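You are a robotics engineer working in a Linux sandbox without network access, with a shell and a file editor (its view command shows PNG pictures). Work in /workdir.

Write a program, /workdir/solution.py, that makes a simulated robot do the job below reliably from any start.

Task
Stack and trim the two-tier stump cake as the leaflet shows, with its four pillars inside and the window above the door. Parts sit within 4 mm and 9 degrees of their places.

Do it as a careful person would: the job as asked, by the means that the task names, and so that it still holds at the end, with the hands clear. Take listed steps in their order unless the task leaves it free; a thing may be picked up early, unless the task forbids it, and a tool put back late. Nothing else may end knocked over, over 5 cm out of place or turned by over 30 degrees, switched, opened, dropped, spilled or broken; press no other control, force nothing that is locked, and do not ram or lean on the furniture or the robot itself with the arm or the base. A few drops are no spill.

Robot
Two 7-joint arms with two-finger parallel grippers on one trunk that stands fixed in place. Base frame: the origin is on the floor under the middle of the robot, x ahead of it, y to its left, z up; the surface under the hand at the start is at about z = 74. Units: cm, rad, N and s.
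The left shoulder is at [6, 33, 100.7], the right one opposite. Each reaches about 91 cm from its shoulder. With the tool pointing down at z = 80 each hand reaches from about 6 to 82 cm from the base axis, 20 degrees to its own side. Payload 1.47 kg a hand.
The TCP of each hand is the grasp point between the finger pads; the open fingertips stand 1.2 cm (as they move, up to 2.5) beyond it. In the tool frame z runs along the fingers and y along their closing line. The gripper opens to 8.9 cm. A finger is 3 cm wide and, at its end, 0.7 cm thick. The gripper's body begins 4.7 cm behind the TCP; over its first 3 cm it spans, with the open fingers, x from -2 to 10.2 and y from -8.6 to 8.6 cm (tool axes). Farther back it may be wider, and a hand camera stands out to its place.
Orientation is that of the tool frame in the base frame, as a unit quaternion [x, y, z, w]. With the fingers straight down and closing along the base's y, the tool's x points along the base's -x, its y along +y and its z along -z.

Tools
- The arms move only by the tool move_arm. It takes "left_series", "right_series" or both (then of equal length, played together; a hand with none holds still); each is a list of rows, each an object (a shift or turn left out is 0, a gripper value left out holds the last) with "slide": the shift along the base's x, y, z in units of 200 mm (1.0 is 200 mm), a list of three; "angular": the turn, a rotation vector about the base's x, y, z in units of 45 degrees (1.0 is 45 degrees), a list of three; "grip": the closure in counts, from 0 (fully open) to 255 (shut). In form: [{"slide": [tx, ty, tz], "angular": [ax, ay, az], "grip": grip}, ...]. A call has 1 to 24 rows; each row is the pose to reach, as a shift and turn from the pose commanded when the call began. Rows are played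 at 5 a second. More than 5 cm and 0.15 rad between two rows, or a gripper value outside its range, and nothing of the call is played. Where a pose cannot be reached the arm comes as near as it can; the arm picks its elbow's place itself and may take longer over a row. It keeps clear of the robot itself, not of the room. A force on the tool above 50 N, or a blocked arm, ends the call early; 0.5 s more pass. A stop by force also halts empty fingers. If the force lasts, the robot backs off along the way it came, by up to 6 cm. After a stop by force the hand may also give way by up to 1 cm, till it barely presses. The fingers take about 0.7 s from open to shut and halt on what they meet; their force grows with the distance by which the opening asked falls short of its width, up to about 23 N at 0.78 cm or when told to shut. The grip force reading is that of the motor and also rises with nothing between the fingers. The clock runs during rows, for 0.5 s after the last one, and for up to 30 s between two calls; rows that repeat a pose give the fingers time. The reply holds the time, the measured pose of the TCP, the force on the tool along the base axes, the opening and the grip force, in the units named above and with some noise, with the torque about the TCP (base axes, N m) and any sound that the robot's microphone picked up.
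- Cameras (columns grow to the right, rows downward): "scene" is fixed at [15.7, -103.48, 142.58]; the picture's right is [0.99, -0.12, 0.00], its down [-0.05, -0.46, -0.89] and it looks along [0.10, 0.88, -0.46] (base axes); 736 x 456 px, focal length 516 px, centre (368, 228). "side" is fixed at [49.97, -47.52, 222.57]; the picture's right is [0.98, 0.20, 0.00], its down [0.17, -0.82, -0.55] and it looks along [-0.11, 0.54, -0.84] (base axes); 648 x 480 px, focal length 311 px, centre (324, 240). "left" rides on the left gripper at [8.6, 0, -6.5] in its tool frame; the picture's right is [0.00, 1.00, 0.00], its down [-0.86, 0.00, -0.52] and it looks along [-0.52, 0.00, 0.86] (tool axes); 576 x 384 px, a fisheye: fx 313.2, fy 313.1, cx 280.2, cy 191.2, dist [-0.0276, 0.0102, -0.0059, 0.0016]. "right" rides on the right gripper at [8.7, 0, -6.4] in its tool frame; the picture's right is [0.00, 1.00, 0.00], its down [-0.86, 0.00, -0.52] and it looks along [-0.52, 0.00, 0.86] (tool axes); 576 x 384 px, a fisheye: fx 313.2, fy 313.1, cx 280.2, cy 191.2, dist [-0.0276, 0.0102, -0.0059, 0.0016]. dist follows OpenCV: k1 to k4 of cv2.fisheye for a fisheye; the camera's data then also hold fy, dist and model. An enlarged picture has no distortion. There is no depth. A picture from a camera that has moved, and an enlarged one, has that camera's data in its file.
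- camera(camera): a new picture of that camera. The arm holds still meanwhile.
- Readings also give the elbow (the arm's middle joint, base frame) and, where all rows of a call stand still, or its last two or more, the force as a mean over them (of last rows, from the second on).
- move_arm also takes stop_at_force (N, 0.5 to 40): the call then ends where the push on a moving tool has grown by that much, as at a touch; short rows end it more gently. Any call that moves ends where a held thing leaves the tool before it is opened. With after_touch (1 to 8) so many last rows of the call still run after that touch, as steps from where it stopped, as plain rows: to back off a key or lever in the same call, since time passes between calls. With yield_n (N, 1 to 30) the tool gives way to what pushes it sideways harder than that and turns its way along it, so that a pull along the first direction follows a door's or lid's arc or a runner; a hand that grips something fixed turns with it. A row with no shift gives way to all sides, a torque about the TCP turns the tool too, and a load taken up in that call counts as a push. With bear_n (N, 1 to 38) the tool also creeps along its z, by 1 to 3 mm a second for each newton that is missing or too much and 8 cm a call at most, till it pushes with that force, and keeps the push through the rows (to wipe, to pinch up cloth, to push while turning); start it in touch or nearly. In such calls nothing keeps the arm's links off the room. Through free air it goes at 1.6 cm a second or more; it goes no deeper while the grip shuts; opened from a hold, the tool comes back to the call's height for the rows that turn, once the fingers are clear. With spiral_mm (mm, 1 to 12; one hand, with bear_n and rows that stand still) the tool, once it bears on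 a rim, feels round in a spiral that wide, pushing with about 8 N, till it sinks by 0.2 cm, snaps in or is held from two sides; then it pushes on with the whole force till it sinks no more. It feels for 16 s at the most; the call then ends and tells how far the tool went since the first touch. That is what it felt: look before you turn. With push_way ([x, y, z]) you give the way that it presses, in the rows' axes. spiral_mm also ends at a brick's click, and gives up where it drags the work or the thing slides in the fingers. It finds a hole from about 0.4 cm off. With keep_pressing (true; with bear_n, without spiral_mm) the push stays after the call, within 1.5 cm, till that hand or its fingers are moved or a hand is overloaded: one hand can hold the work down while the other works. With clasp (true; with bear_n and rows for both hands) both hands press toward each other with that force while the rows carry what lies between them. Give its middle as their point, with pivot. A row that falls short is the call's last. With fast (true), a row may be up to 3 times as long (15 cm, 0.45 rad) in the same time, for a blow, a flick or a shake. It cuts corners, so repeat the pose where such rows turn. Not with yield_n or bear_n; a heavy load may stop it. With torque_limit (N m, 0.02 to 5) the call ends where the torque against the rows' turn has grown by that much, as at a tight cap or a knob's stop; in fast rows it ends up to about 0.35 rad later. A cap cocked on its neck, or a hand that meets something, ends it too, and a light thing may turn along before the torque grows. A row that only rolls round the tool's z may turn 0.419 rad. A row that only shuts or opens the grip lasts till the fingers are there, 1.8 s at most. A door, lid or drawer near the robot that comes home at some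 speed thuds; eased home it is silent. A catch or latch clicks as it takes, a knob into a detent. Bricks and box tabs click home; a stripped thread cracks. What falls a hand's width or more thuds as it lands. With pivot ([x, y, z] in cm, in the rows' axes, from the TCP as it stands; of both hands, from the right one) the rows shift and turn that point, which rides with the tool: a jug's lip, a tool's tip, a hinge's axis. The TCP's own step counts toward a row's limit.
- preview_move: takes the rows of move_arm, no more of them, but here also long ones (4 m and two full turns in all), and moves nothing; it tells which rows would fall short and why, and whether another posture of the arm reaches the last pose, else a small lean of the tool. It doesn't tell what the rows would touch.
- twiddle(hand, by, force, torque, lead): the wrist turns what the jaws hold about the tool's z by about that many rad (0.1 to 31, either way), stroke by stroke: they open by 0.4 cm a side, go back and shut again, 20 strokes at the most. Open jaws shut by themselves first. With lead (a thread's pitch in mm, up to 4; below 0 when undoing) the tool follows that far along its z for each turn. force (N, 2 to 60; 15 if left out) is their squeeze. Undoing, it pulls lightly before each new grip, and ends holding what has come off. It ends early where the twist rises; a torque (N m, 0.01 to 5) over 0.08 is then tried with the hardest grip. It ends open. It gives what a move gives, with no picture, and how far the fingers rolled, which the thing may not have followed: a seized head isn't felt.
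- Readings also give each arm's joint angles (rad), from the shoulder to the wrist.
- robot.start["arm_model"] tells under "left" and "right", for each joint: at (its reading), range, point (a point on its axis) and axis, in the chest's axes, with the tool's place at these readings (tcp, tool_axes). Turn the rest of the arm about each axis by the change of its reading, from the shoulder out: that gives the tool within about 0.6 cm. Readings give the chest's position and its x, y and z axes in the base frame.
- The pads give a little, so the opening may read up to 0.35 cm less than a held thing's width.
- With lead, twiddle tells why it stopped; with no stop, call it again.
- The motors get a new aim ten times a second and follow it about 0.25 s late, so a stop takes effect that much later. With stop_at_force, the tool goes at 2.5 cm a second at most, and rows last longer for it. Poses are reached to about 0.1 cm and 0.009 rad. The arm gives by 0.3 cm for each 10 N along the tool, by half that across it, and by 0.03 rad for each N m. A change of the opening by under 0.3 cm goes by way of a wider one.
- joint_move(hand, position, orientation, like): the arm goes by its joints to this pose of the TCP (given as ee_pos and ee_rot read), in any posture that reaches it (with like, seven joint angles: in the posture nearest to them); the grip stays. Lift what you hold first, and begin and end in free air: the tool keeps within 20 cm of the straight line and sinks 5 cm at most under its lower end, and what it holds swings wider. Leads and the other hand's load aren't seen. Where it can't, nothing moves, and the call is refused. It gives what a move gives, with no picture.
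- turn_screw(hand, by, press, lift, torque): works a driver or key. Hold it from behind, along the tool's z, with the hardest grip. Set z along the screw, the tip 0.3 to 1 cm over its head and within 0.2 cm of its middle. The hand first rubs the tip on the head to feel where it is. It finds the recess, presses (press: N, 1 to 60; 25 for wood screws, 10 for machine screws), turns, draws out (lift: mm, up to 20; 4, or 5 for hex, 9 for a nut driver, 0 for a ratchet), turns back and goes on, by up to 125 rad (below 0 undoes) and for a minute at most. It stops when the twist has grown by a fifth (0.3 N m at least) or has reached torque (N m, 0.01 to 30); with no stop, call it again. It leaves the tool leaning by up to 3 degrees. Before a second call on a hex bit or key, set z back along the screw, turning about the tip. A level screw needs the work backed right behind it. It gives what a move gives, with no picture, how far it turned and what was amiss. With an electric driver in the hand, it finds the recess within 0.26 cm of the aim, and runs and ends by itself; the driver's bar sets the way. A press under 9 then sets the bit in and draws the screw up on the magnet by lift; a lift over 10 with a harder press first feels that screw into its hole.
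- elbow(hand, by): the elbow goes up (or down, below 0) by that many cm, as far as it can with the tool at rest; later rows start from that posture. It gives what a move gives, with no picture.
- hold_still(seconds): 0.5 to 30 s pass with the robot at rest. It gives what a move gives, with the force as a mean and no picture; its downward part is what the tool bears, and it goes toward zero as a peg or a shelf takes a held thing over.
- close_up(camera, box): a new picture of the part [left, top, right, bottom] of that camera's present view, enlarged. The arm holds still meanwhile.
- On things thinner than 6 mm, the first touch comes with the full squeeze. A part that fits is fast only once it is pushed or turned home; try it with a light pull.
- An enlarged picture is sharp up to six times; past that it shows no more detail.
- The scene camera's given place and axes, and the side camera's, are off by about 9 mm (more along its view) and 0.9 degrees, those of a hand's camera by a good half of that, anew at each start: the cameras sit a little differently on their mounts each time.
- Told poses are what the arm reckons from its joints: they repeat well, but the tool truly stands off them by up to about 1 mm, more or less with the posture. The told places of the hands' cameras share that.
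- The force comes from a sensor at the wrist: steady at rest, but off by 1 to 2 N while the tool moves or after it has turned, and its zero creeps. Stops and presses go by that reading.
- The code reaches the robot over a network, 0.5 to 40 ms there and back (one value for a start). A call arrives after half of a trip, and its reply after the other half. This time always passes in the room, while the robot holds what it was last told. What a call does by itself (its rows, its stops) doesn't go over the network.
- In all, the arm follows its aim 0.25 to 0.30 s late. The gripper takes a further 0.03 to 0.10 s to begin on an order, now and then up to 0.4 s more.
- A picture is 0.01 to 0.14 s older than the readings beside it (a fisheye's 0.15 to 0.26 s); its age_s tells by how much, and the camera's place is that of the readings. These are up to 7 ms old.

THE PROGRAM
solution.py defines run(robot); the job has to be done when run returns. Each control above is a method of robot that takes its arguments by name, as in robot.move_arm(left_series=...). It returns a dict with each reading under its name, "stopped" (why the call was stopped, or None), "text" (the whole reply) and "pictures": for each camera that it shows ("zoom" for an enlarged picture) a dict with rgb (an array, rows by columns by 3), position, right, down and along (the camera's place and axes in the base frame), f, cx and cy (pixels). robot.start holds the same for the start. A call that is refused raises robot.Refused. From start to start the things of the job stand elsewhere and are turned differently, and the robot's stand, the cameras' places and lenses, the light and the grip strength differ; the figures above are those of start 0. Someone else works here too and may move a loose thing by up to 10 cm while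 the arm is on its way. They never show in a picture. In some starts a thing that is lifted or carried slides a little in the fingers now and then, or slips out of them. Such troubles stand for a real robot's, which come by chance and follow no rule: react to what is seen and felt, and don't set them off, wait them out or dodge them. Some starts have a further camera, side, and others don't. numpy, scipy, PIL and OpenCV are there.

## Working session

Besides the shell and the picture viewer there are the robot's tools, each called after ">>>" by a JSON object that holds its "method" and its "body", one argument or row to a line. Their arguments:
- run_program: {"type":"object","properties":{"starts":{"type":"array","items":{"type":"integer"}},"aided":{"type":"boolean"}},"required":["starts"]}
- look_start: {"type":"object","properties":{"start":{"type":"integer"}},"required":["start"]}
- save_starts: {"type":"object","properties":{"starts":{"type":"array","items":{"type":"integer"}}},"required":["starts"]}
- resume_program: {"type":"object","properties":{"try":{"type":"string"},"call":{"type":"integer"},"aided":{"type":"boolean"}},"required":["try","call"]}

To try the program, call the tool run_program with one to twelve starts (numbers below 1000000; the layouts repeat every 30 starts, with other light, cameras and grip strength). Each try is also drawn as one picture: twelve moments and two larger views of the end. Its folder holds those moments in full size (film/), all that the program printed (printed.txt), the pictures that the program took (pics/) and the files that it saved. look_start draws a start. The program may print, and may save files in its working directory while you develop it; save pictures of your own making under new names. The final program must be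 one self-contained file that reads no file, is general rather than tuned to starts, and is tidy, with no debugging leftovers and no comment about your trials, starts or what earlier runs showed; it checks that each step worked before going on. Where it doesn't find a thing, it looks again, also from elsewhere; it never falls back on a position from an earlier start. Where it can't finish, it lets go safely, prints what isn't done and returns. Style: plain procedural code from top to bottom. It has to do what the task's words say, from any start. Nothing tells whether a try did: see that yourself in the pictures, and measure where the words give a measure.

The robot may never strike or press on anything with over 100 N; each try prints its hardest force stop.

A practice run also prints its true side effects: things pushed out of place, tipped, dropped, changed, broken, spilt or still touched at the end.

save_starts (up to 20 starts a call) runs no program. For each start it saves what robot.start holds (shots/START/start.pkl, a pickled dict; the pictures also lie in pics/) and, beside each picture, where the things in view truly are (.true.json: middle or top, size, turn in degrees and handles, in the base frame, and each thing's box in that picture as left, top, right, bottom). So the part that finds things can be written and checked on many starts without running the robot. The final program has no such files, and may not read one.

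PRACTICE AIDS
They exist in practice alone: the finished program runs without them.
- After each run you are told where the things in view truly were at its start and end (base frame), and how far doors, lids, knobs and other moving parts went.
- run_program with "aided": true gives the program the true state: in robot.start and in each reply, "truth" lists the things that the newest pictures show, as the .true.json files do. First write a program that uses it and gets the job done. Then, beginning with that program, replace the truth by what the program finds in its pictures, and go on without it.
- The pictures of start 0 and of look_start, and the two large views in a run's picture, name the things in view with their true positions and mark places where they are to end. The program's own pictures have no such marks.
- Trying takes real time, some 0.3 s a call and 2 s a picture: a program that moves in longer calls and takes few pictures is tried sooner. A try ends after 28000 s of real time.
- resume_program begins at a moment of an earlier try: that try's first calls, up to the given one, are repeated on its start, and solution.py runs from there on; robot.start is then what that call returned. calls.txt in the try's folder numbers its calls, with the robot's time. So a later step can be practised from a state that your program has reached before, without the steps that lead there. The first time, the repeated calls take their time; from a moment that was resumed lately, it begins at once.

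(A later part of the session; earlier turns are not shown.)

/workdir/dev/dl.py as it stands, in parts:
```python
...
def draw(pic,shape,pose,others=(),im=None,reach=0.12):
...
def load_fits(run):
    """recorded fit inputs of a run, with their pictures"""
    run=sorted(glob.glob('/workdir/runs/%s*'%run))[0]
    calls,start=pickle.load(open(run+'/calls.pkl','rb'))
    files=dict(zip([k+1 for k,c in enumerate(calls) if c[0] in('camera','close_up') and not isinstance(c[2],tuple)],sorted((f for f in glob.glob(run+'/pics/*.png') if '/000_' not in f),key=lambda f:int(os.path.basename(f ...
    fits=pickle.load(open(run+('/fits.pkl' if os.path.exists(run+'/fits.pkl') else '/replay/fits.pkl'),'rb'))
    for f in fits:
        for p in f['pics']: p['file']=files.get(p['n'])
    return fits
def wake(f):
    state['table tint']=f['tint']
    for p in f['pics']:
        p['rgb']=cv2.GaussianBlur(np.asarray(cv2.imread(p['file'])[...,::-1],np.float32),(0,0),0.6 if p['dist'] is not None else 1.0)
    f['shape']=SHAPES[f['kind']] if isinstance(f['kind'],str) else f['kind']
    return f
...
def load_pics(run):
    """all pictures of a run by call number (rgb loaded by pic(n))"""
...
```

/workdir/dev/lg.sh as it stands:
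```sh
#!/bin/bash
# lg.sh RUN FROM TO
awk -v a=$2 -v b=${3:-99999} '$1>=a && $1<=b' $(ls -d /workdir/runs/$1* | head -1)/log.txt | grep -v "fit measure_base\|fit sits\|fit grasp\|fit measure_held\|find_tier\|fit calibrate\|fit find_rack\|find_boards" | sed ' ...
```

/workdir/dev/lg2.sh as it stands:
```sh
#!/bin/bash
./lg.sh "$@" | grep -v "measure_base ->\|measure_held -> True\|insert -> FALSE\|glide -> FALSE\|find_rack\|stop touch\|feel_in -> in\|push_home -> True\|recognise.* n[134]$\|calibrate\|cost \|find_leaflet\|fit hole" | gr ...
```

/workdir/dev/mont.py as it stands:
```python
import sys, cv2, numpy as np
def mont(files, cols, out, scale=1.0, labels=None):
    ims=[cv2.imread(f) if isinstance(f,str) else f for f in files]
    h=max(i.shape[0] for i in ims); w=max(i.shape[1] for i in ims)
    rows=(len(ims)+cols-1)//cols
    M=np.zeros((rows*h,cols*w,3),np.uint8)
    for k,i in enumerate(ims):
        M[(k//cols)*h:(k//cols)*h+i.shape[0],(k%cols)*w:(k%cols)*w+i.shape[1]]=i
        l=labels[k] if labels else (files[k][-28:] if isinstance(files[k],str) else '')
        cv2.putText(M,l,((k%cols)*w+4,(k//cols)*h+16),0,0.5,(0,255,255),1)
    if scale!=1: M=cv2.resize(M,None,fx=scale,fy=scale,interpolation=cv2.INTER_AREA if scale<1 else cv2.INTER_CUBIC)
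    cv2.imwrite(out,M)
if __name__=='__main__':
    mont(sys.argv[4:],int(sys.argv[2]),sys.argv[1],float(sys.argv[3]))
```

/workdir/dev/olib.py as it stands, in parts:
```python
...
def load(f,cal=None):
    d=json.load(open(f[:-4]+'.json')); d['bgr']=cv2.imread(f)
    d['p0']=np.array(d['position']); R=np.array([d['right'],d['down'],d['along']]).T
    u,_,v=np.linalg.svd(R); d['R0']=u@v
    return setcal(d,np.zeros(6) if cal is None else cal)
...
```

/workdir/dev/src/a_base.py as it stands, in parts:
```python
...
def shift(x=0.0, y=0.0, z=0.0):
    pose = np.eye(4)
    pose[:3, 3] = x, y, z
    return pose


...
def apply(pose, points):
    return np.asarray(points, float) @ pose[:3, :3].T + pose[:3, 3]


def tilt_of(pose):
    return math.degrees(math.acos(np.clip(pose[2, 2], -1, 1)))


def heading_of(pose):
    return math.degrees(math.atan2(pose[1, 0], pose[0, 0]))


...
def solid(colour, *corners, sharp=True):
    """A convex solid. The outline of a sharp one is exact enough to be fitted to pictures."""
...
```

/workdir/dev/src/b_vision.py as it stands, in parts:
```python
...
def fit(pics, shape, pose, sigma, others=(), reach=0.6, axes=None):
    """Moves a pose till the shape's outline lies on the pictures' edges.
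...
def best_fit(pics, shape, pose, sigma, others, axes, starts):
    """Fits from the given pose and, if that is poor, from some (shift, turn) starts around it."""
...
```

```bash
cd /workdir/dev; for s in 32 42 41 46 34 33; do echo "== $s"; ./lg.sh 020_start$s 0 | grep -n "FAILED\|FALSE\|NONE\|grasp -> False" | cut -c1-140; done; echo; ./lg.sh 020_start41 0 | grep -B9 -A14 "sits -> FALSE" | cut -c1-150;  ./lg.sh 020_start46 0 | grep -B9 -A14 "sits -> FALSE" | cut -c1-150
```

```text
== 32
112: 333 521 feel_in -> FAILED
== 42
79: 239 402 feel_in -> FAILED
== 41
77: 242 373 sits -> FALSE partly [0.01, -0.35, -0.01, -0.2, -0.5, -1.2] ERR [-0.05, 0.02, 0.17] yaw -89/-88 tilt 1/0
== 46
119: 373 589 sits -> FALSE partly [0.04, -0.41, -0.14, 2.7, 0.0, -1.1] ERR [-0.02, 0.1, 0.03] yaw -134/-134 tilt 3/3
== 34
80: 256 406 grasp -> False open 6.01 gf 0.0 at [47.89, -45.76, 74.67] h178.7 t1.5 ERR [-0.0, 0.06, 0.12] yaw 179/179 tilt 1/0
101: 333 528 inspect -> FALSE
== 33
109: 367 584 plan_for -> NONE
123: 415 697 plan_for -> NONE

 202 312 fit_part === door
 212 325 recognise -> door [48.41, 40.85, 76.74] h84.1 t1.0 0.88 n2
 212 325 plan_for -> left fam2 c3.7 final True w5.0 pick [50.42, 40.64, 77.58] h-6.0 t171.0 put [46.97, 5.87, 78.86] h-178.1 t170.0
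 220 339 grasp -> True open 3.36 gf 15.9 at [48.36, 40.86, 76.75] h84.1 t1.0 ERR [-0.04, 0.06, 0.05] yaw 84/84 tilt 1/0
 226 351 measure_base -> True ERR [-0.1, 0.06, 0.08] yaw -88/-88 tilt 0/0
 230 357 measure_held -> True ERR [0.11, 0.1, 0.02] yaw -88/-89 tilt 0/1
 233 362 feel_in -> in at [0.02, -2.25, -0.03, -0.0, -0.2, -0.2]
 235 366 stop touch 3 [46.74, 5.88, 78.82] F [-0.1, -0.2, -4.1]
 235 366 push_home -> True end [-0.0, -0.25, -0.03, -0.1, 0.2, 0.2]
 242 373 sits -> FALSE partly [0.01, -0.35, -0.01, -0.2, -0.5, -1.2] ERR [-0.05, 0.02, 0.17] yaw -89/-88 tilt 1/0
 242 373 plan_for -> left fam2 c4.3 final True w5.0 pick [46.63, 5.9, 78.88] h-179.2 t170.2 put [46.98, 5.88, 78.88] h-178.1 t170.0
 250 385 grasp -> True open 3.36 gf 16.4 at [48.64, 5.93, 78.07] h-89.3 t0.5 ERR [-0.06, 0.03, 0.17] yaw -89/-88 tilt 0/0
 257 395 measure_base -> True ERR [-0.09, 0.09, 0.1] yaw -88/-88 tilt 0/0
 261 400 measure_held -> True ERR [-0.04, 0.06, 0.18] yaw -88/-87 tilt 0/0
 264 406 feel_in -> in at [-0.01, -2.18, -0.01, 0.4, -0.1, 0.3]
 266 410 stop touch 3 [47.0, 5.94, 78.87] F [-0.5, 0.0, -0.4]
 266 410 push_home -> True end [-0.05, 0.08, -0.01, -0.0, 0.2, -0.2]
 269 413 sits -> home [-0.07, -0.11, 0.08, 0.4, -0.0, 0.4] ERR [-0.19, 0.04, 0.28] yaw -88/-88 tilt 0/0
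 269 413 fit_part === fungus
 279 426 recognise -> fungus [41.71, -41.47, 74.67] h70.9 t0.6 0.97 n2
 279 426 plan_for -> right fam0 c2.1 final True w6.0 pick [43.49, -42.08, 76.65] h-19.1 t175.4 put [54.47, -4.24, 80.24] h-110.1 t176.0
 286 438 grasp -> True open 4.48 gf 12.5 at [41.67, -41.47, 74.67] h71.0 t0.6 ERR [-0.11, 0.09, 0.12] yaw 71/71 tilt 1/0
 292 449 measure_base -> True ERR [-0.06, 0.06, 0.11] yaw -88/-88 tilt 0/0
 296 455 measure_held -> True ERR [-0.01, 0.13, 0.09] yaw -20/-20 tilt 0/0
 333 525 fit_part === fungus
 344 540 recognise -> fungus [43.72, -22.28, 75.42] h25.2 t0.6 0.95 n2
 344 540 plan_for -> right fam0 c4.4 final True w6.0 pick [44.54, -23.97, 77.4] h-64.9 t175.5 put [51.69, 16.29, 82.4] h136.7 t176.0
 353 557 grasp -> True open 4.49 gf 12.8 at [43.68, -22.22, 75.43] h25.4 t0.7 ERR [-0.07, 0.17, 0.08] yaw 25/25 tilt 1/0
 359 568 measure_base -> True ERR [0.01, 0.14, 0.09] yaw -88/-88 tilt 0/0
 362 573 measure_held -> True ERR [0.31, -0.11, -0.0] yaw -133/-133 tilt 0/2
 365 578 feel_in -> in at [0.02, -2.17, -0.01, 0.1, -0.0, 0.1]
 367 582 stop touch 3 [51.61, 16.32, 82.47] F [-1.1, 0.2, -1.0]
 367 582 push_home -> True end [0.01, -0.13, -0.04, -0.0, 0.1, -0.4]
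 373 589 sits -> FALSE partly [0.04, -0.41, -0.14, 2.7, 0.0, -1.1] ERR [-0.02, 0.1, 0.03] yaw -134/-134 tilt 3/3
 373 589 plan_for -> left fam0 c3.7 final True w6.0 pick [51.38, 16.68, 82.2] h135.6 t173.4 put [51.75, 16.34, 82.43] h136.7 t176.0
 387 614 grasp -> True open 4.49 gf 13.3 at [52.74, 15.32, 80.3] h-134.4 t3.0 ERR [-0.05, 0.11, 0.04] yaw -134/-134 tilt 3/3
 394 624 measure_base -> True ERR [-0.04, 0.16, 0.09] yaw -88/-88 tilt 0/0
 397 628 measure_held -> True ERR [0.02, 0.12, 0.11] yaw -133/-132 tilt 0/1
 400 634 feel_in -> in at [0.0, -2.16, 0.0, 0.1, -0.2, -0.1]
 402 638 stop touch 3 [51.66, 16.44, 82.39] F [-0.7, 0.9, 0.0]
 402 638 push_home -> True end [-0.03, -0.02, -0.03, -0.2, 0.3, 0.5]
 405 642 sits -> home [-0.02, -0.1, -0.09, 2.3, -0.3, 0.7] ERR [0.0, 0.16, 0.08] yaw -133/-133 tilt 2/3
 405 642 fit_part === toadstool
 412 651 recognise -> toadstool [78.26, 37.95, 74.75] h-157.6 t72.2 0.84 n2
 412 651 plan_for -> left fam504 c6.4 final False w4.4 pick [80.08, 38.7, 77.34] h22.4 t162.2 put [78.29, 37.83, 77.34] h-90.0 t157.5
 419 664 grasp -> True open 2.99 gf 12.8 at [78.23, 37.91, 74.76] h-157.5 t72.4 ERR [-0.06, 0.15, 0.04] yaw -158/112 tilt 72/73
 421 667 set_down [78.77, 39.86, 74.84] h132.5 t73.0
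 424 673 measure_held -> True ERR [0.05, 0.3, 0.0] yaw 132/5 tilt 73/73
```

```bash
cd /workdir/dev; cat > st1.py <<'EOF'
import sys,glob,re,collections,numpy as np
D=collections.defaultdict(list)
for f in sorted(sum((glob.glob('/workdir/runs/%s*/log.txt'%r) for r in sys.argv[1:]),[])):
    kind=None; end=None
    for l in open(f):
        if '===' in l: kind=l.split()[-1]
        if 'push_home ->' in l: end=eval(l[l.index('['):l.index(']')+1])
        if 'sits ->' in l: D[kind].append(eval(l[l.index('['):l.index(']')+1])+end+[int(re.search(r'start(\d+)',f)[1])])
for k,v in D.items():
    v=np.array(v); w=1 if k in('door','fungus') else 2
    print(k,len(v),'sits along: mean %.2f sd %.2f min %.2f max %.2f'%(v[:,w].mean(),v[:,w].std(),v[:,w].min(),v[:,w].max()),'| push end mean %.2f sd %.2f min %.2f max %.2f'%(v[:,6+w].mean(),v[:,6+w].std(),v[:,6+w].min(),v[:,6+w].max()),'| norm max %.2f'%np.linalg.norm(v[:,:3],axis=1).max())
    if w==1: print('  ',sorted((round(a,2),round(b,2),int(s)) for a,b,s in v[:,[1,7,12]].tolist())[:10])
EOF
python3 st1.py 020; ./lg.sh 020_start32 305 345 | cut -c1-140; ./lg.sh 020_start42 215 260 | cut -c1-140
```

```text
pillar 48 sits along: mean 0.06 sd 0.04 min -0.03 max 0.16 | push end mean 1.83 sd 0.06 min 1.74 max 2.04 | norm max 0.17
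tier 12 sits along: mean 0.08 sd 0.02 min 0.03 max 0.12 | push end mean 0.13 sd 0.05 min 0.01 max 0.18 | norm max 0.13
door 13 sits along: mean -0.01 sd 0.14 min -0.35 max 0.13 | push end mean 0.07 sd 0.12 min -0.25 max 0.22 | norm max 0.35
   [(-0.35, -0.25, 41), (-0.2, 0.05, 44), (-0.11, 0.08, 41), (-0.08, 0.13, 43), (-0.04, 0.06, 42), (0.03, -0.03, 32), (0.06, -0.03, 40), (0.07, 0.11, 34), (0.07, 0.14, 46), (0.07, 0.22, 30)]
fungus 37 sits along: mean -0.01 sd 0.09 min -0.41 max 0.07 | push end mean 0.07 sd 0.09 min -0.13 max 0.26 | norm max 0.44
   [(-0.41, -0.13, 46), (-0.15, -0.08, 34), (-0.11, 0.01, 43), (-0.1, -0.02, 46), (-0.07, 0.02, 33), (-0.07, 0.03, 32), (-0.07, 0.05, 40), (-0.06, 0.02, 45), (-0.06, 0.06, 30), (-0.06, 0.09, 31)]
toadstool 24 sits along: mean -0.01 sd 0.03 min -0.10 max 0.05 | push end mean -0.05 sd 0.06 min -0.22 max 0.05 | norm max 0.18
candle 36 sits along: mean 0.03 sd 0.03 min -0.03 max 0.07 | push end mean -0.15 sd 0.05 min -0.39 max -0.03 | norm max 0.30
 305 488 measure_held -> True ERR [-0.08, 0.12, 0.12] yaw -91/-90 tilt 0/1
 307 491 stop touch 2.5 [45.88, 3.87, 79.08] F [-0.5, -0.3, -0.1]
 309 492 measure_held -> True ERR [-0.02, 0.15, 0.15] yaw -91/-91 tilt 0/2
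 311 496 stop touch 2.5 [46.05, 4.3, 78.96] F [0.4, 0.4, -1.7]
 313 498 measure_held -> True ERR [-0.01, 0.13, 0.21] yaw -90/-90 tilt 0/1
 315 500 stop touch 2.5 [45.41, 3.85, 78.87] F [-0.3, -0.4, 1.0]
 317 502 measure_held -> True ERR [-0.03, 0.1, 0.2] yaw -91/-91 tilt 0/1
 318 503 stop touch 4 [44.9, 4.03, 78.78] F [-1.5, 0.4, -0.2]
 319 504 stop touch 2.5 [44.9, 4.02, 78.77] F [-1.0, 0.3, -0.5]
 321 506 measure_held -> True ERR [-0.06, 0.09, 0.17] yaw -91/-91 tilt 0/1
 324 510 stop touch 2.5 [45.86, 4.1, 79.18] F [-0.5, -0.3, 0.1]
 326 512 measure_held -> True ERR [-0.1, 0.11, 0.18] yaw -91/-91 tilt 0/1
 327 513 stop touch 4 [45.38, 4.12, 78.87] F [-0.3, 0.0, 0.2]
 328 514 stop touch 2.5 [45.39, 4.13, 78.87] F [0.2, 0.5, 0.0]
 330 516 measure_held -> True ERR [-0.02, 0.12, 0.15] yaw -91/-91 tilt 0/2
 332 520 stop touch 2.5 [45.85, 4.07, 79.38] F [-0.5, -0.1, -0.2]
 333 521 feel_in -> FAILED
 338 528 measure_base -> True ERR [-0.09, 0.06, 0.11] yaw -91/-91 tilt 0/0
 342 534 measure_held -> True ERR [-0.04, 0.17, 0.19] yaw -91/-91 tilt 0/1
 345 540 feel_in -> in at [-0.03, -2.34, -0.0, -0.2, 0.1, -0.2]
 216 367 measure_held -> True ERR [0.12, 0.07, 0.11] yaw 174/171 tilt 4/6
 218 372 stop touch 2.5 [43.74, -9.26, 88.89] F [-0.1, 0.2, -3.0]
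 220 373 measure_held -> True ERR [0.12, -0.0, 0.14] yaw 173/171 tilt 0/4
 222 378 stop touch 2.5 [43.6, -9.55, 88.74] F [0.8, 0.7, -2.8]
 224 380 measure_held -> True ERR [0.15, 0.09, 0.1] yaw 173/171 tilt 5/7
 226 384 stop touch 2.5 [43.82, -9.49, 88.67] F [-0.2, 0.7, -2.9]
 228 386 measure_held -> True ERR [0.1, 0.05, 0.12] yaw 173/171 tilt 0/3
 230 390 stop touch 2.5 [43.67, -9.3, 88.66] F [0.6, -0.2, -1.8]
 232 392 measure_held -> True ERR [0.16, 0.14, 0.11] yaw 173/171 tilt 5/7
 234 396 stop touch 2.5 [43.89, -9.1, 88.65] F [-0.1, -0.1, -3.1]
 236 397 measure_held -> True ERR [0.15, 0.08, 0.06] yaw 174/171 tilt 0/3
 238 400 stop touch 2.5 [43.41, -9.7, 88.99] F [0.0, 0.2, -2.9]
 239 402 feel_in -> FAILED
 243 406 measure_base -> True ERR [0.03, -0.08, -0.05] yaw 174/174 tilt 0/0
 246 410 measure_held -> True ERR [0.21, 0.06, 0.17] yaw 174/171 tilt 0/3
 249 416 stop touch 2.5 [43.7, -9.39, 88.35] F [0.3, 0.3, -2.8]
 251 417 measure_held -> True ERR [0.2, 0.12, 0.09] yaw 174/171 tilt 5/6
 253 422 feel_in -> in at [-0.1, -0.15, 0.46, 0.1, -0.2, -0.0]
 254 423 stop touch 3 [43.76, -9.25, 88.15] F [-0.2, 0.2, -3.1]
 257 426 stop touch 3 [43.8, -9.19, 88.14] F [-0.3, 0.0, -3.8]
 260 430 stop touch 3 [43.78, -9.34, 87.99] F [0.9, 0.3, -2.5]
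```

```bash
cd /workdir/dev; ./lg.sh 020_start32 255 304 | cut -c1-140; ./lg.sh 020_start32 346 352 | cut -c1-140; echo; ./lg.sh 020_start42 180 215 | cut -c1-140;  ./lg.sh 020_start42 261 272 | cut -c1-140; ls ../runs/020_start42/f02[0-2]*
```

```text
 260 414 recognise -> door [40.29, 13.99, 76.68] h-0.1 t0.9 0.95 n2
 260 414 plan_for -> right fam0 c2.7 final True w5.0 pick [40.28, 11.79, 77.58] h-90.0 t165.6 put [48.28, 4.17, 78.95] h179.3 t165.0
 273 438 grasp -> True open 3.31 gf 16.5 at [40.31, 14.13, 76.71] h-0.6 t1.0 ERR [0.01, 0.23, 0.01] yaw -1/0 tilt 1/0
 279 453 measure_base -> True ERR [-0.07, 0.04, 0.1] yaw -91/-91 tilt 0/0
 283 461 measure_held -> True ERR [0.21, 0.03, 0.05] yaw -91/-90 tilt 0/1
 286 466 stop touch 2.5 [45.87, 4.12, 79.09] F [-1.0, 0.1, -0.2]
 288 468 measure_held -> True ERR [-0.05, 0.08, 0.14] yaw -90/-90 tilt 0/1
 290 472 stop touch 2.5 [45.85, 4.06, 79.07] F [-0.6, 0.2, -0.2]
 292 473 measure_held -> True ERR [-0.06, 0.16, 0.15] yaw -91/-91 tilt 0/2
 293 474 stop touch 4 [45.35, 4.17, 78.89] F [-0.2, -0.4, -0.1]
 294 476 stop touch 2.5 [45.45, 4.12, 78.87] F [0.0, -0.1, 0.7]
 296 477 measure_held -> True ERR [-0.03, 0.15, 0.13] yaw -91/-91 tilt 0/2
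 297 478 stop touch 4 [44.91, 4.11, 78.86] F [-0.1, 0.2, -0.1]
 298 479 stop touch 2.5 [44.91, 4.11, 78.84] F [-0.7, 0.4, -0.2]
 300 481 measure_held -> True ERR [-0.06, 0.1, 0.18] yaw -91/-90 tilt 0/1
 303 486 stop touch 2.5 [46.21, 4.29, 78.89] F [-0.5, 0.2, -0.5]
 347 544 stop touch 3 [48.57, 4.07, 78.93] F [-0.4, -0.2, 0.1]
 347 544 push_home -> True end [0.0, -0.03, 0.02, -0.1, 0.1, -0.2]
 350 547 sits -> home [-0.0, 0.03, -0.07, -0.2, 0.0, 0.1] ERR [-0.06, 0.08, 0.13] yaw -91/-91 tilt 0/0
 350 547 fit_part === fungus

 182 312 sits -> home [0.04, 0.03, 0.1, -0.0, 0.0, -0.0] ERR [-0.06, -0.16, 0.03] yaw -81/-95 tilt 0/0
 182 312 fit_part === tier
 193 328 fit measure_upright [-0.12, 0.19, 0.03, 0.5, 0.6, -1.8] sup 0.79
 193 328 plan_for -> right fam0 c0.4 final True w8.9 pick [55.61, -31.22, 82.13] h148.2 t179.3 put [43.17, -10.08, 88.45] h53.6 t180.0
 202 346 stop touch 2.5 [54.99, -30.96, 82.19] F [0.1, 0.1, 0.0]
 203 348 grasp -> True open 8.32 gf 12.3 at [56.94, -32.12, 78.02] h-91.5 t0.7 ERR [-0.14, -0.14, 0.07] yaw -91/-91 tilt 1/0
 208 356 measure_base -> True ERR [0.03, -0.06, -0.05] yaw 174/174 tilt 0/0
 211 360 measure_held -> True ERR [0.07, -0.05, 0.05] yaw 175/172 tilt 14/15
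 214 366 stop touch 2.5 [43.59, -9.47, 88.89] F [-0.5, 0.0, -2.6]
 263 433 stop touch 3 [43.94, -9.07, 87.82] F [-0.5, -0.1, -3.1]
 263 433 push_home -> True end [-0.25, -0.38, 0.08, -0.1, 0.3, -0.1]
 267 438 sits -> home [-0.04, -0.03, 0.08, 0.0, 0.1, -0.6] ERR [0.03, -0.14, 0.03] yaw 173/173 tilt 0/0
 267 438 fit_part === door
../runs/020_start42/f0208_measure_base.jpg
../runs/020_start42/f0211_measure_held+.jpg
../runs/020_start42/f0211_measure_held.jpg
../runs/020_start42/f0216_measure_held+.jpg
../runs/020_start42/f0216_measure_held.jpg
../runs/020_start42/f0220_measure_held+.jpg
../runs/020_start42/f0220_measure_held.jpg
../runs/020_start42/f0224_measure_held+.jpg
../runs/020_start42/f0224_measure_held.jpg
../runs/020_start42/f0228_measure_held.jpg
```

```bash
cd /workdir/dev; grep "fit measure_held" ../runs/020_start42/log.txt | awk '$1>205 && $1<255' | sed 's/  */ /g' | cut -c1-100 | head -24; python3 - <<'EOF'
import cv2,numpy as np
ims=[cv2.resize(cv2.imread('../runs/020_start42/'+f),(576,384)) for f in ('f0211_measure_held+.jpg','f0220_measure_held+.jpg','f0224_measure_held+.jpg')]
cv2.imwrite('../pics/m1.png',np.hstack(ims))
EOF
```

```text
 211 360 fit measure_held [-0.04, -0.02, -0.03, -0.1, -0.0, 0.2] sup 0.41
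 211 360 fit measure_held+ [-0.13, 0.05, -0.27, 0.3, 14.0, -2.0] sup 0.78
 211 360 fit measure_held+ [-0.35, 0.03, -0.01, 0.4, 1.5, -2.3] sup 0.41
 211 360 fit measure_held+ [-0.2, 0.01, -0.15, 0.7, 3.6, -3.4] sup 0.64
 211 360 fit measure_held+ [0.03, -0.07, -0.12, 0.5, 7.0, -0.1] sup 0.51
 211 360 fit measure_held+ [-0.07, 0.02, -0.02, 0.0, 3.4, -0.7] sup 0.40
 211 360 fit measure_held+ [0.49, 0.07, -0.51, -0.1, 13.9, -0.3] sup 0.83
 216 367 fit measure_held [-0.04, -0.01, -0.03, 0.1, 0.1, -0.0] sup 0.46
 216 367 fit measure_held+ [-0.0, -0.01, -0.15, -0.4, 4.2, -0.2] sup 0.78
 216 367 fit measure_held+ [-0.17, -0.04, -0.52, 0.5, 4.7, -0.1] sup 0.68
 216 367 fit measure_held+ [0.01, -0.01, -0.16, -0.4, -5.5, -0.1] sup 0.77
 216 367 fit measure_held+ [-0.01, -0.01, -0.14, -0.3, 13.8, -0.3] sup 0.77
 216 367 fit measure_held+ [-0.19, 0.05, -0.04, -0.2, -1.1, -0.5] sup 0.45
 216 367 fit measure_held+ [0.34, 0.0, -0.21, -0.1, 6.8, 0.4] sup 0.79
 220 373 fit measure_held [-0.02, -0.01, -0.0, 0.0, 0.3, 0.1] sup 0.64
 220 373 fit measure_held+ [0.01, -0.01, -0.06, -0.3, 1.1, 1.8] sup 0.69
 220 373 fit measure_held+ [-0.09, -0.03, -0.51, 0.3, 1.8, -0.7] sup 0.65
 220 373 fit measure_held+ [0.02, -0.01, -0.06, 0.0, -8.1, -0.0] sup 0.75
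 220 373 fit measure_held+ [-0.0, -0.02, -0.08, 0.2, 9.1, -0.7] sup 0.65
 220 373 fit measure_held+ [-0.17, -0.01, -0.19, 0.0, 1.2, 0.3] sup 0.40
 220 373 fit measure_held+ [0.6, -0.01, -0.08, 0.0, -0.3, 0.2] sup 0.64
 224 380 fit measure_held [-0.02, 0.02, -0.03, 0.1, -0.1, -0.2] sup 0.41
 224 380 fit measure_held+ [0.03, 0.02, -0.28, -0.1, 1.1, 0.1] sup 0.57
 224 380 fit measure_held+ [-0.24, 0.01, -0.26, 0.0, 1.5, -0.9] sup 0.46
```

View /workdir/pics/m1.png

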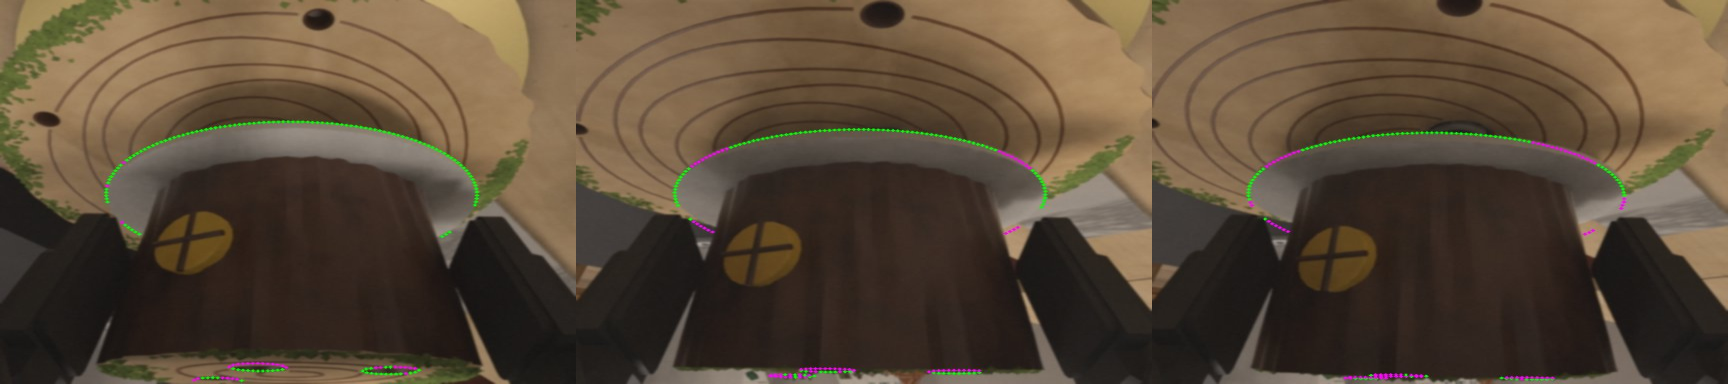

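```bash
cd /workdir/dev; cat > t41.py <<'EOF'
from dl import *
import dl
def tierfits(run):
    F=load_fits(run); pic,ns,calls=load_pics(run)
    for f in F:
        if f['who']=='measure_held' and not isinstance(f['kind'],str) and len(f['kind'])==6 and f['kind'][0]['size']>5:
            t=[t for t in pic(f['n'])['truth'] if 'small' in t['name']]
            if t: yield wake(f),t[0]
def mh(f,shape):
    pic,axes,P0,others=f['pics'][0],f['axes'],f['pose'],f['others']
    pose, support = fit([pic], shape, P0, (0.04, 0.1, 0.04, 0.4, 0.4, 1), others, 0.3, axes)
    slid = norm((inv(axes) @ pose @ inv(P0) @ axes)[[0, 2], 3]) > 0.15
    if slid or support < 0.8:
        starts = [(0, 0, 0.6, 0, 0, 0), (0, 0, 0, 0, 10, 0), (0, 0, 0, 0, -10, 0), (0.6, 0, 0, 0, 0, 0), (-0.6, 0, 0, 0, 0, 0)]
        loose = best_fit([pic], shape, P0, (0.2, 0.1, 0.4, 1, 5, 3), others, axes, starts)
        if loose[1] > support + (0 if slid else 0.08): pose, support = loose
    return pose,support
ims=[]
for run in ['020_start%d'%s for s in (42,30,31,33,40,45)]:
  for f,t in tierfits(run):
    sh=f['shape']; out='%s %d true t%d y%d'%(run[-2:],f['n'],t['tilt'],t['yaw'])
    body=dict(sh[2],sharp=True); top=solid('plain',apply(np.eye(4),sh[2]['corners'][32:]),sh[2]['corners'][32:]+(0,0,.002))
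    for s in (sh,sh[:2]+[body]+sh[3:],sh[:2]+[body,top]+sh[3:]):
        P,q=mh(f,s); out+=' | t%4.1f y%4.0f %s %.2f'%(tilt_of(P),heading_of(P),(apply(P,(0,0,2.65))-t['centre']).round(2),q)
    print(out)
    if f['n'] in(211,220,224) or run[-2:] in('30','31','33'): ims.append(cv2.resize(draw(f['pics'][0],s,P,f['others']),(576,384)))
cv2.imwrite('../pics/m1.png',np.vstack([np.hstack(ims[:3]),np.hstack(ims[3:6])]))
EOF
OMP_NUM_THREADS=1 python3 t41.py
```

```text
42 211 true t15 y172 | t13.8 y 175 [ 0.07 -0.05  0.05] 0.78 | t 7.9 y 175 [-0.02 -0.07  0.27] 0.67 | t 0.2 y 173 [-0.11 -0.17  0.33] 0.49
42 216 true t6 y171 | t 4.5 y 174 [0.12 0.07 0.11] 0.78 | t 6.5 y 172 [0.01 0.01 0.17] 0.80 | t 6.6 y 173 [-0.03 -0.05  0.07] 0.75
42 220 true t4 y171 | t 0.3 y 173 [ 0.12 -0.    0.14] 0.64 | t 3.7 y 172 [ 0.05 -0.03  0.15] 0.89 | t 3.0 y 172 [ 0.06 -0.03  0.19] 0.84
42 224 true t7 y171 | t 5.0 y 173 [0.15 0.09 0.1 ] 0.91 | t 6.8 y 172 [ 0.02 -0.01  0.11] 0.82 | t 6.8 y 172 [ 0.01 -0.03  0.11] 0.83
42 228 true t3 y171 | t 0.3 y 173 [0.1  0.05 0.12] 0.90 | t 0.1 y 173 [0.07 0.05 0.12] 0.73 | t 0.1 y 173 [0.07 0.05 0.12] 0.73
42 232 true t7 y171 | t 5.0 y 173 [0.16 0.14 0.11] 0.93 | t 4.2 y 173 [0.04 0.06 0.08] 0.76 | t 4.2 y 173 [0.04 0.06 0.08] 0.76
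42 236 true t3 y171 | t 0.4 y 174 [0.15 0.08 0.06] 0.93 | t 3.2 y 173 [ 0.01 -0.02  0.05] 0.90 | t 3.2 y 173 [ 0.01 -0.02  0.05] 0.90
42 246 true t3 y171 | t 0.4 y 174 [0.21 0.06 0.17] 0.81 | t 3.5 y 173 [ 0.11 -0.04  0.14] 0.93 | t 3.5 y 173 [ 0.11 -0.04  0.14] 0.93
42 251 true t6 y171 | t 4.5 y 174 [0.2  0.12 0.09] 0.91 | t 4.0 y 174 [0.04 0.01 0.04] 0.76 | t 4.0 y 174 [0.04 0.01 0.04] 0.76
30 201 true t0 y-174 | t 0.4 y-176 [-0.11 -0.28 -0.02] 0.90 | t 1.8 y-175 [-0.13 -0.32 -0.01] 0.86 | t 0.6 y-175 [-0.16 -0.33  0.12] 0.77
31 194 true t1 y-93 | t 0.4 y -92 [0.01 0.1  0.1 ] 0.86 | t 0.4 y -92 [-0.01  0.09  0.09] 0.78 | t 1.2 y -93 [-0.01  0.13  0.18] 0.82
33 196 true t1 y-88 | t 0.4 y -89 [-0.02  0.18  0.22] 0.95 | t 0.5 y -89 [-0.02  0.18  0.23] 0.82 | t 0.5 y -89 [-0.03  0.18  0.23] 0.79
40 193 true t1 y-88 | t 0.5 y -88 [ 0.03 -0.18  0.12] 0.83 | t 0.3 y -89 [ 0.05 -0.19  0.12] 0.79 | t 0.4 y -89 [ 0.06 -0.19  0.12] 0.76
45 198 true t1 y-86 | t 0.5 y -86 [ 0.15 -0.02  0.03] 0.96 | t 0.5 y -86 [ 0.13 -0.01  0.03] 0.80 | t 0.6 y -86 [ 0.14 -0.02  0.03] 0.78
```

View /workdir/pics/m1.png

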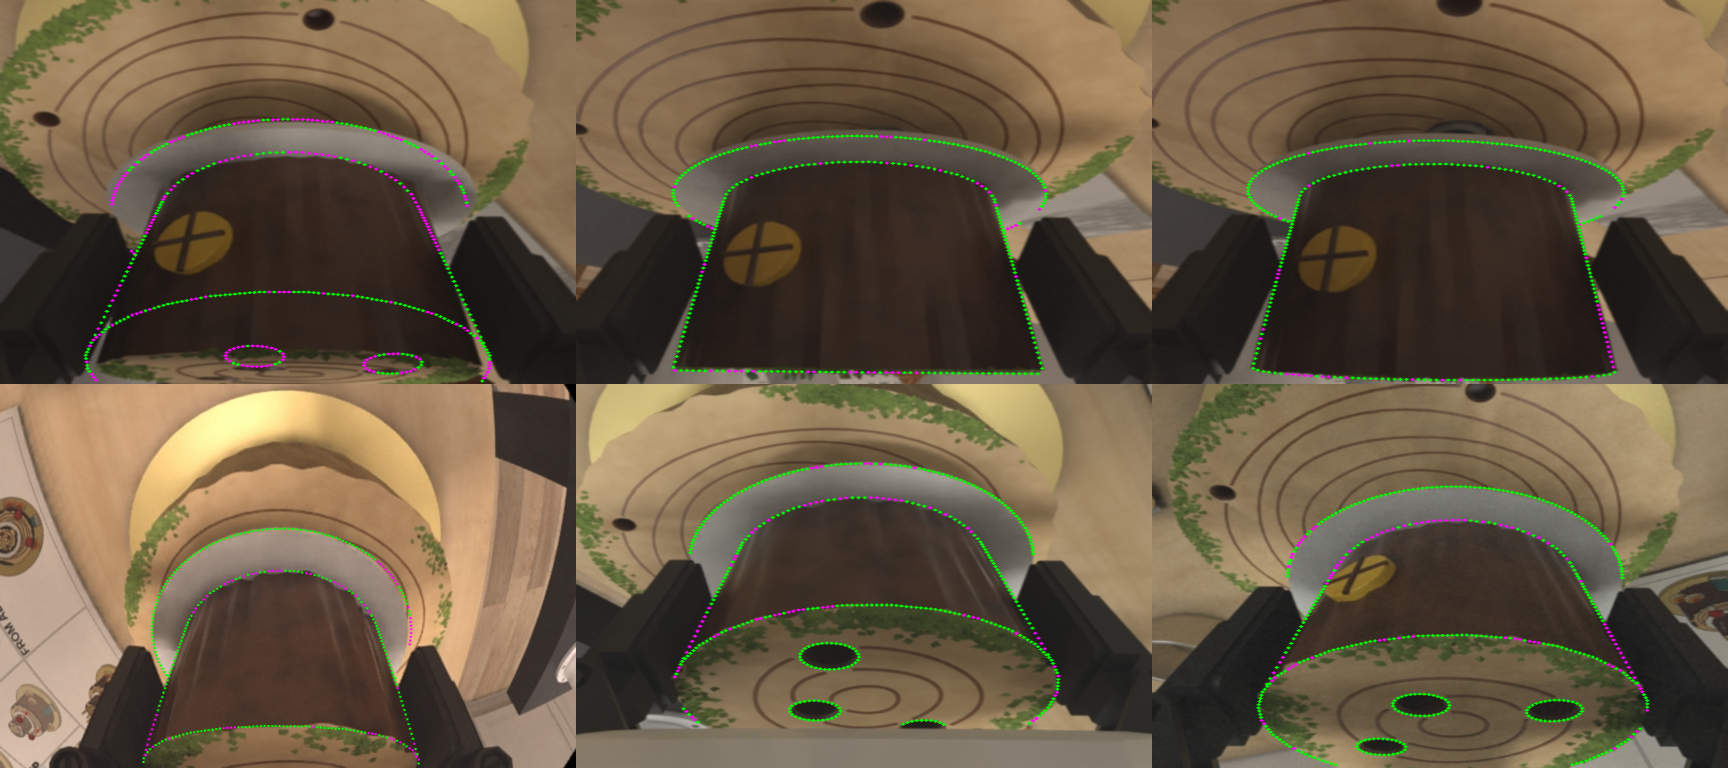

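```bash
cd /workdir/dev; cat > t42.py <<'EOF'
from dl import *
import re
for run in sorted(glob.glob('/workdir/runs/02*_start*')+glob.glob('/workdir/runs/01[4-7]*_start*')):
    try: L=open(run+'/log.txt').read().split('\n')
    except: continue
    k=[i for i,l in enumerate(L) if '=== tier' in l]
    if not k: continue
    S=L[k[0]:]; 
    try:
        g=next(l for l in S if 'grasp ->' in l); p=next(l for l in S if 'plan_for' in l); m=next(l for l in S if 'measure_held ->' in l)
    except StopIteration: continue
    n=int(g.split()[0]); calls,_=pickle.load(open(run+'/calls.pkl','rb')); h='left' if 'left' in p else 'right'
    r=calls[n-1][2]; T=shift(*r[h+'_ee_pos']); T[:3,:3]=Rotation.from_quat(r[h+'_ee_rot']).as_matrix()
    c=eval(g[g.index('['):g.index(']')+1]); yaw=float(re.search(r' h(-?[\d.]+)',g)[1])
    st=[l for l in S[:S.index(g)] if 'stop touch' in l]
    print(run[-11:],h[0],'axis in tool',apply(inv(T),np.array(c)+(0,0,4))[:2].round(2),'rel head %4.0f'%((heading_of(T)-yaw+360)%360),re.search(r'open \S+ gf \S+',g)[0],'stop' if st else '    ',m[m.index('tilt'):] if 'tilt' in m else '', 'pokes',sum('stop touch 2.5' in l for l in S[S.index(g):next((i for i,l in enumerate(S) if 'sits' in l and '->' in l),0)]))
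EOF
python3 t42.py
```

```text
/015_start0 r axis in tool [-1.65 -0.05] rel head   60 open 8.32 gf 12.4      tilt 0/1 pokes 0
/015_start1 r axis in tool [-1.54 -0.09] rel head  151 open 8.32 gf 12.2      tilt 0/1 pokes 0
015_start11 r axis in tool [-1.69  0.03] rel head  240 open 8.25 gf 18.0      tilt 0/1 pokes 0
015_start14 r axis in tool [-1.66  0.01] rel head  255 open 8.44 gf 13.6      tilt 0/1 pokes 0
015_start17 r axis in tool [-1.69 -0.07] rel head  270 open 8.36 gf 12.2      tilt 0/0 pokes 0
015_start19 r axis in tool [-1.98 -0.06] rel head  255 open 8.31 gf 15.4 stop tilt 0/0 pokes 0
/015_start2 r axis in tool [-1.65  0.02] rel head  285 open 8.40 gf 15.0 stop tilt 0/1 pokes 0
/015_start3 r axis in tool [-1.56 -0.07] rel head  240 open 8.28 gf 17.4      tilt 1/1 pokes 0
/015_start4 r axis in tool [-1.66 -0.02] rel head  255 open 8.40 gf 15.3 stop tilt 0/1 pokes 0
/015_start7 r axis in tool [-1.65 -0.05] rel head   75 open 8.36 gf 15.4      tilt 0/1 pokes 0
/016_start3 r axis in tool [-1.66 -0.09] rel head  240 open 8.25 gf 18.2      tilt 0/1 pokes 0
/017_start5 r axis in tool [-1.6  -0.06] rel head  255 open 8.45 gf 12.4 stop tilt 0/1 pokes 0
/017_start7 r axis in tool [-1.81 -0.07] rel head   30 open 8.32 gf 13.1      tilt 1/1 pokes 27
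/017_start8 r axis in tool [-1.73 -0.11] rel head  255 open 8.36 gf 15.6      tilt 2/2 pokes 0
/017_start9 r axis in tool [-1.86  0.02] rel head  285 open 8.33 gf 12.2 stop tilt 0/0 pokes 0
020_start30 r axis in tool [-1.72  0.07] rel head   75 open 8.32 gf 16.9      tilt 0/0 pokes 0
020_start31 r axis in tool [-1.73 -0.03] rel head  150 open 8.28 gf 15.6      tilt 0/1 pokes 0
020_start32 r axis in tool [-1.65 -0.2 ] rel head  285 open 8.39 gf 15.6 stop tilt 1/1 pokes 0
020_start33 r axis in tool [-1.51  0.15] rel head  240 open 8.32 gf 14.2      tilt 0/1 pokes 0
020_start34 r axis in tool [-1.52 -0.03] rel head  255 open 8.42 gf 15.5      tilt 1/1 pokes 0
020_start40 r axis in tool [-1.71 -0.08] rel head   30 open 8.28 gf 14.8      tilt 0/1 pokes 0
020_start41 r axis in tool [-1.71 -0.13] rel head  240 open 8.36 gf 12.2      tilt 0/1 pokes 0
020_start42 r axis in tool [-2.2   0.04] rel head  240 open 8.32 gf 12.3 stop tilt 14/15 pokes 8
020_start43 r axis in tool [-1.67  0.01] rel head  240 open 8.31 gf 11.8      tilt 0/0 pokes 1
020_start44 r axis in tool [-1.58 -0.01] rel head  255 open 8.36 gf 15.4 stop tilt 0/1 pokes 0
020_start45 r axis in tool [-2.09 -0.01] rel head   30 open 8.30 gf 14.5 stop tilt 0/1 pokes 0
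020_start46 r axis in tool [-1.64 -0.12] rel head  270 open 8.35 gf 13.3      tilt 0/1 pokes 0
```

```bash
cd /workdir/dev; grep -h "grasp -> True" ../runs/020*/log.txt | awk '{k=int($7*2)/2; n[k]++; s[k]+=$9; if(!(k in lo)||$9<lo[k])lo[k]=$9; if($9>hi[k])hi[k]=$9} END{for(k in n) print k,n[k],s[k]/n[k],lo[k],hi[k]}' | sort -n; cat > t43.py <<'EOF'
from dl import *
def mh(f,shape,more):
    pic,axes,P0,others=f['pics'][0],f['axes'],f['pose'],f['others']
    pose, support = fit([pic], shape, P0, (0.04, 0.1, 0.04, 0.4, 0.4, 1), others, 0.3, axes)
    slid = norm((inv(axes) @ pose @ inv(P0) @ axes)[[0, 2], 3]) > 0.15
    if slid or support < 0.8:
        starts = [(0, 0, 0.6, 0, 0, 0), (0, 0, 0, 0, 10, 0), (0, 0, 0, 0, -10, 0), (0.6, 0, 0, 0, 0, 0), (-0.6, 0, 0, 0, 0, 0)]+more
        loose = best_fit([pic], shape, P0, (0.2, 0.1, 0.4, 1, 5, 3), others, axes, starts)
        if loose[1] > support + (0 if slid else 0.08): pose, support = loose
    return pose,support
R={}
for run in ['020_start%d'%s for s in (42,30,31,32,33,34,40,41,43,44,45,46)]:
  F=load_fits(run); pic,ns,calls=load_pics(run)
  for f in F:
    k=f['kind']; tier=(k=='tier') if isinstance(k,str) else len(k)==6 and k[0]['size']>5
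    if not tier or f['who'] not in('measure_held','measure_upright','grasp+','sits+'): continue
    t=[t for t in pic(f['n'])['truth'] if 'small' in t['name']]
    if not t: continue
    t=t[0]; wake(f); sh=f['shape']; row=[]
    for r in (None,1,0.987):
        s=sh if r is None else sh[:2]+[solid('plain',sh[2]['corners']*(r,r,1))]+sh[3:]
        P,q=mh(f,s,[(0,0,0,0,18,0)] if r else []) if f['who']=='measure_held' else fit(f['pics'],s,f['pose'],f['sigma'],f['others'],f['reach'],f['axes'])
        row.append([abs(tilt_of(P)-t['tilt']),abs((heading_of(P)-t['yaw']+180)%360-180),norm(apply(P,(0,0,2.65))-t['centre']),q])
    R.setdefault(f['who']+run[-2:]*(run[-2:]=='42' and 'held' in f['who']),[]).append(row)
for k,v in R.items():
    v=np.array(v); print(k,len(v),'mean',v.mean(0).round(2).tolist(),'\n     max',v.max(0)[:,:3].round(2).tolist(),'min sup',v.min(0)[:,3].round(2))
EOF
OMP_NUM_THREADS=1 python3 t43.py
```

```text
0.5 37 19.1649 10.4 22.7
1.5 50 20.312 13.2 28.6
2.5 14 13.8714 10.6 19.1
3 27 16.3852 12.9 24.9
4 38 14.5947 11.9 18.2
4.5 3 15.3 15.2 15.5
8 12 14.3417 11.8 16.9
measure_upright 12 mean [[0.44, 0.28, 0.14, 0.85], [0.41, 0.25, 0.15, 0.79], [0.46, 0.26, 0.14, 0.72]] 
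     max [[0.76, 0.8, 0.27], [0.95, 0.69, 0.27], [0.84, 0.72, 0.28]] min sup [0.69 0.69 0.67]
grasp+ 12 mean [[0.61, 0.24, 0.19, 0.89], [0.37, 0.22, 0.18, 0.77], [0.52, 0.47, 0.18, 0.72]] 
     max [[1.03, 0.55, 0.26], [0.93, 0.55, 0.24], [1.0, 2.27, 0.25]] min sup [0.78 0.69 0.66]
measure_held42 9 mean [[2.21, 2.64, 0.2, 0.84], [1.39, 1.89, 0.15, 0.84], [2.18, 1.97, 0.24, 0.76]] 
     max [[3.74, 3.08, 0.28], [7.06, 3.18, 0.28], [2.97, 2.88, 0.34]] min sup [0.64 0.67 0.69]
sits+ 12 mean [[0.18, 0.26, 0.15, 0.97], [0.17, 0.32, 0.16, 0.88], [0.23, 0.25, 0.17, 0.82]] 
     max [[0.43, 0.61, 0.2], [0.35, 0.96, 0.22], [0.37, 0.55, 0.24]] min sup [0.9  0.83 0.75]
measure_held 12 mean [[0.48, 0.56, 0.23, 0.92], [0.61, 0.48, 0.23, 0.81], [0.71, 0.51, 0.25, 0.8]] 
     max [[0.89, 1.97, 0.3], [1.82, 1.29, 0.34], [3.45, 1.35, 0.38]] min sup [0.83 0.71 0.72]
```

```bash
cd /workdir/dev; ./lg2.sh 020_start33 355 470; echo; ./lg.sh 020_start34 245 275 | cut -c1-140; ./lg2.sh 020_start34 320 380; echo; ./lg2.sh 020_start45 200 560
```

```text
 355 569 fit_part === toadstool
 367 584 recognise -> toadstool [62.37, 6.0, 74.8] h-169.0 t72.2 0.87 n2
 367 584 plan_for -> NONE
 367 584 push_clear [62.37, 6.0, 74.8] h-169.0 t72.2
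 375 630 push_clear -> [59.25, 4.2, 74.81] h-169.0 t72.2
 381 637 recognise -> toadstool [43.05, 24.63, 75.03] h-179.0 t62.4 0.88 n2
 381 637 plan_for -> left fam0 c4.3 w4.4 pick [45.77, 25.03, 77.94] h168.2 t153.1
 408 688 fit_part === toadstool
 415 697 recognise -> toadstool [59.92, 5.3, 74.8] h-174.4 t73.1 0.88 n2
 415 697 plan_for -> NONE
 415 697 push_clear [59.92, 5.3, 74.8] h-174.4 t73.1
 423 742 push_clear -> [61.24, 5.32, 74.85] h-174.4 t73.1
 428 747 recognise -> toadstool [60.59, 5.39, 74.78] h-171.8 t73.4 0.86 n2
 428 747 plan_for -> left fam384 c6.9 RELAY w2.5 pick [61.08, 4.92, 77.02] h12.6 t165.6
 438 766 set_down [75.02, 20.68, 74.84] h-108.1 t73.0
 451 789 recognise -> toadstool [75.03, 20.71, 74.81] h-43.7 t73.0 0.85 n2
 451 789 plan_for -> left fam0 c2.6 w4.4 pick [72.72, 22.92, 77.23] h-43.7 t145.0

 245 387 recognise -> fungus [47.86, -45.79, 74.68] h179.0 t1.6 0.94 n2
 245 387 plan_for -> right fam0 c2.2 final True w6.0 pick [47.92, -43.88, 76.63] h89.0 t174.5 put [47.87, -10.49, 80.2] h-111.2 t176.0
 256 406 grasp -> False open 6.01 gf 0.0 at [47.89, -45.76, 74.67] h178.7 t1.5 ERR [-0.0, 0.06, 0.12] yaw 179/179 tilt 1/0
 263 414 recognise -> fungus [32.95, -9.27, 74.58] h38.8 t0.5 0.88 n2
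 263 414 plan_for -> right fam0 c1.7 final True w6.0 pick [34.13, -10.71, 76.58] h-51.2 t175.9 put [47.87, -10.49, 80.2] h-111.2 t176.0
 271 428 grasp -> True open 4.49 gf 15.3 at [32.85, -9.27, 74.59] h38.9 t0.4 ERR [-0.08, 0.03, 0.04] yaw 39/39 tilt 0/0
 322 512 fit_part === fungus
 333 528 inspect -> FALSE
 333 528 take_stock 
 354 557 recognise -> upturned [60.27, 21.62, 75.54] h90.9 t178.8 0.32 n2
 362 575 recognise -> fungus [42.35, -53.65, 74.58] h179.9 t0.9 0.95 n2
 362 575 plan_for -> right fam1 c4.4 w6.0 pick [42.38, -51.93, 76.46] h89.9 t179.1

 206 320 fit_part === door
 215 331 recognise -> door [36.57, 37.77, 77.51] h-50.8 t0.5 0.94 n2
 215 331 plan_for -> right fam0 c3.8 w5.0 pick [34.86, 36.37, 78.39] h-140.8 t165.4
 249 385 fit_part === fungus
 256 395 recognise -> fungus [37.71, -33.89, 75.48] h145.1 t0.5 0.96 n2
 256 395 plan_for -> right fam80 c2.7 w6.0 pick [38.79, -32.35, 77.67] h55.1 t175.5
 267 416 stop stopped in row 8 (right hand): the held thing left the tool [44.09, -24.8, 88.04] F [-0.1, 0.6, -0.1]
 267 416 free_move -> FAILED right to [40.85, 8.81, 97.85] h-90.0 t175.0 from [44.09, -24.8, 88.04] h21.8 t176.9
 272 425 take_stock 
 297 457 recognise -> fungus [43.3, -19.59, 75.16] h-165.3 t21.1 0.46 n7
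 297 457 recognise -> fungus [38.75, -32.36, 75.48] h135.9 t0.3 0.46 n7
 297 457 recognise -> fungus [30.07, -17.96, 74.8] h111.4 t14.5 0.44 n5
 297 457 recognise -> upturned [43.59, -19.91, 75.1] h4.4 t155.0 0.14 n7
 297 457 recognise -> upturned [38.73, -32.37, 75.75] h-43.9 t165.6 0.24 n5
 306 486 recognise -> fungus [38.73, -32.31, 75.37] h136.3 t1.1 0.96 n2
 306 486 plan_for -> right fam0 c3.1 w6.0 pick [40.05, -30.96, 77.34] h46.3 t175.1
 331 532 fit_part === fungus
 341 546 recognise -> fungus [43.32, -19.57, 75.22] h-163.8 t22.9 0.84 n2
 341 546 plan_for -> left fam2 c4.3 w6.0 pick [43.71, -17.87, 77.58] h106.0 t160.1
 352 566 stop stopped in row 7 (left hand): the held thing left the tool [44.52, -15.21, 87.3] F [0.2, 0.3, 0.4]
 352 566 free_move -> FAILED left to [42.71, 8.28, 97.87] h-120.0 t175.0 from [44.52, -15.21, 87.3] h77.4 t163.4
 358 578 take_stock 
 384 610 recognise -> fungus [42.33, -19.72, 75.49] h-170.0 t2.6 0.44 n5
 384 610 recognise -> fungus [30.12, -17.92, 74.94] h112.4 t14.0 0.43 n5
 384 610 recognise -> upturned [42.66, -19.7, 75.96] h-1.0 t167.1 0.21 n6
 384 610 recognise -> upturned [29.77, -17.78, 74.91] h-56.2 t159.7 0.16 n6
 384 610 recognise -> upturned [45.22, -5.94, 77.15] h1.5 t163.5 0.18 n2
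 384 610 recognise -> toadstool [28.06, 26.42, 74.71] h-56.4 t73.0 0.45 n6
 395 640 recognise -> fungus [42.35, -19.7, 75.41] h-169.4 t1.3 0.90 n2
 395 640 plan_for -> left fam0 c3.4 w6.0 pick [41.98, -17.84, 77.37] h100.6 t174.8
 421 688 fit_part === fungus
 432 703 recognise -> fungus [30.13, -17.94, 74.74] h111.4 t14.6 0.84 n2
 432 703 plan_for -> right fam2 c4.1 w6.0 pick [31.39, -17.05, 77.23] h21.6 t171.6
 456 744 fit_part === toadstool
 468 760 recognise -> toadstool [68.06, 40.15, 74.8] h71.9 t72.2 0.87 n2
 468 760 plan_for -> left fam0 c3.3 w4.4 pick [67.08, 37.14, 77.26] h71.9 t145.8
 493 804 fit_part === toadstool
 505 819 recognise -> toadstool [28.06, 26.39, 74.81] h-57.8 t74.8 0.83 n2
 505 819 plan_for -> right fam192 c5.4 w4.4 pick [26.87, 28.27, 77.23] h-57.8 t178.2
 548 881 set_down [28.12, 26.39, 74.81] h-57.8 t74.8
```

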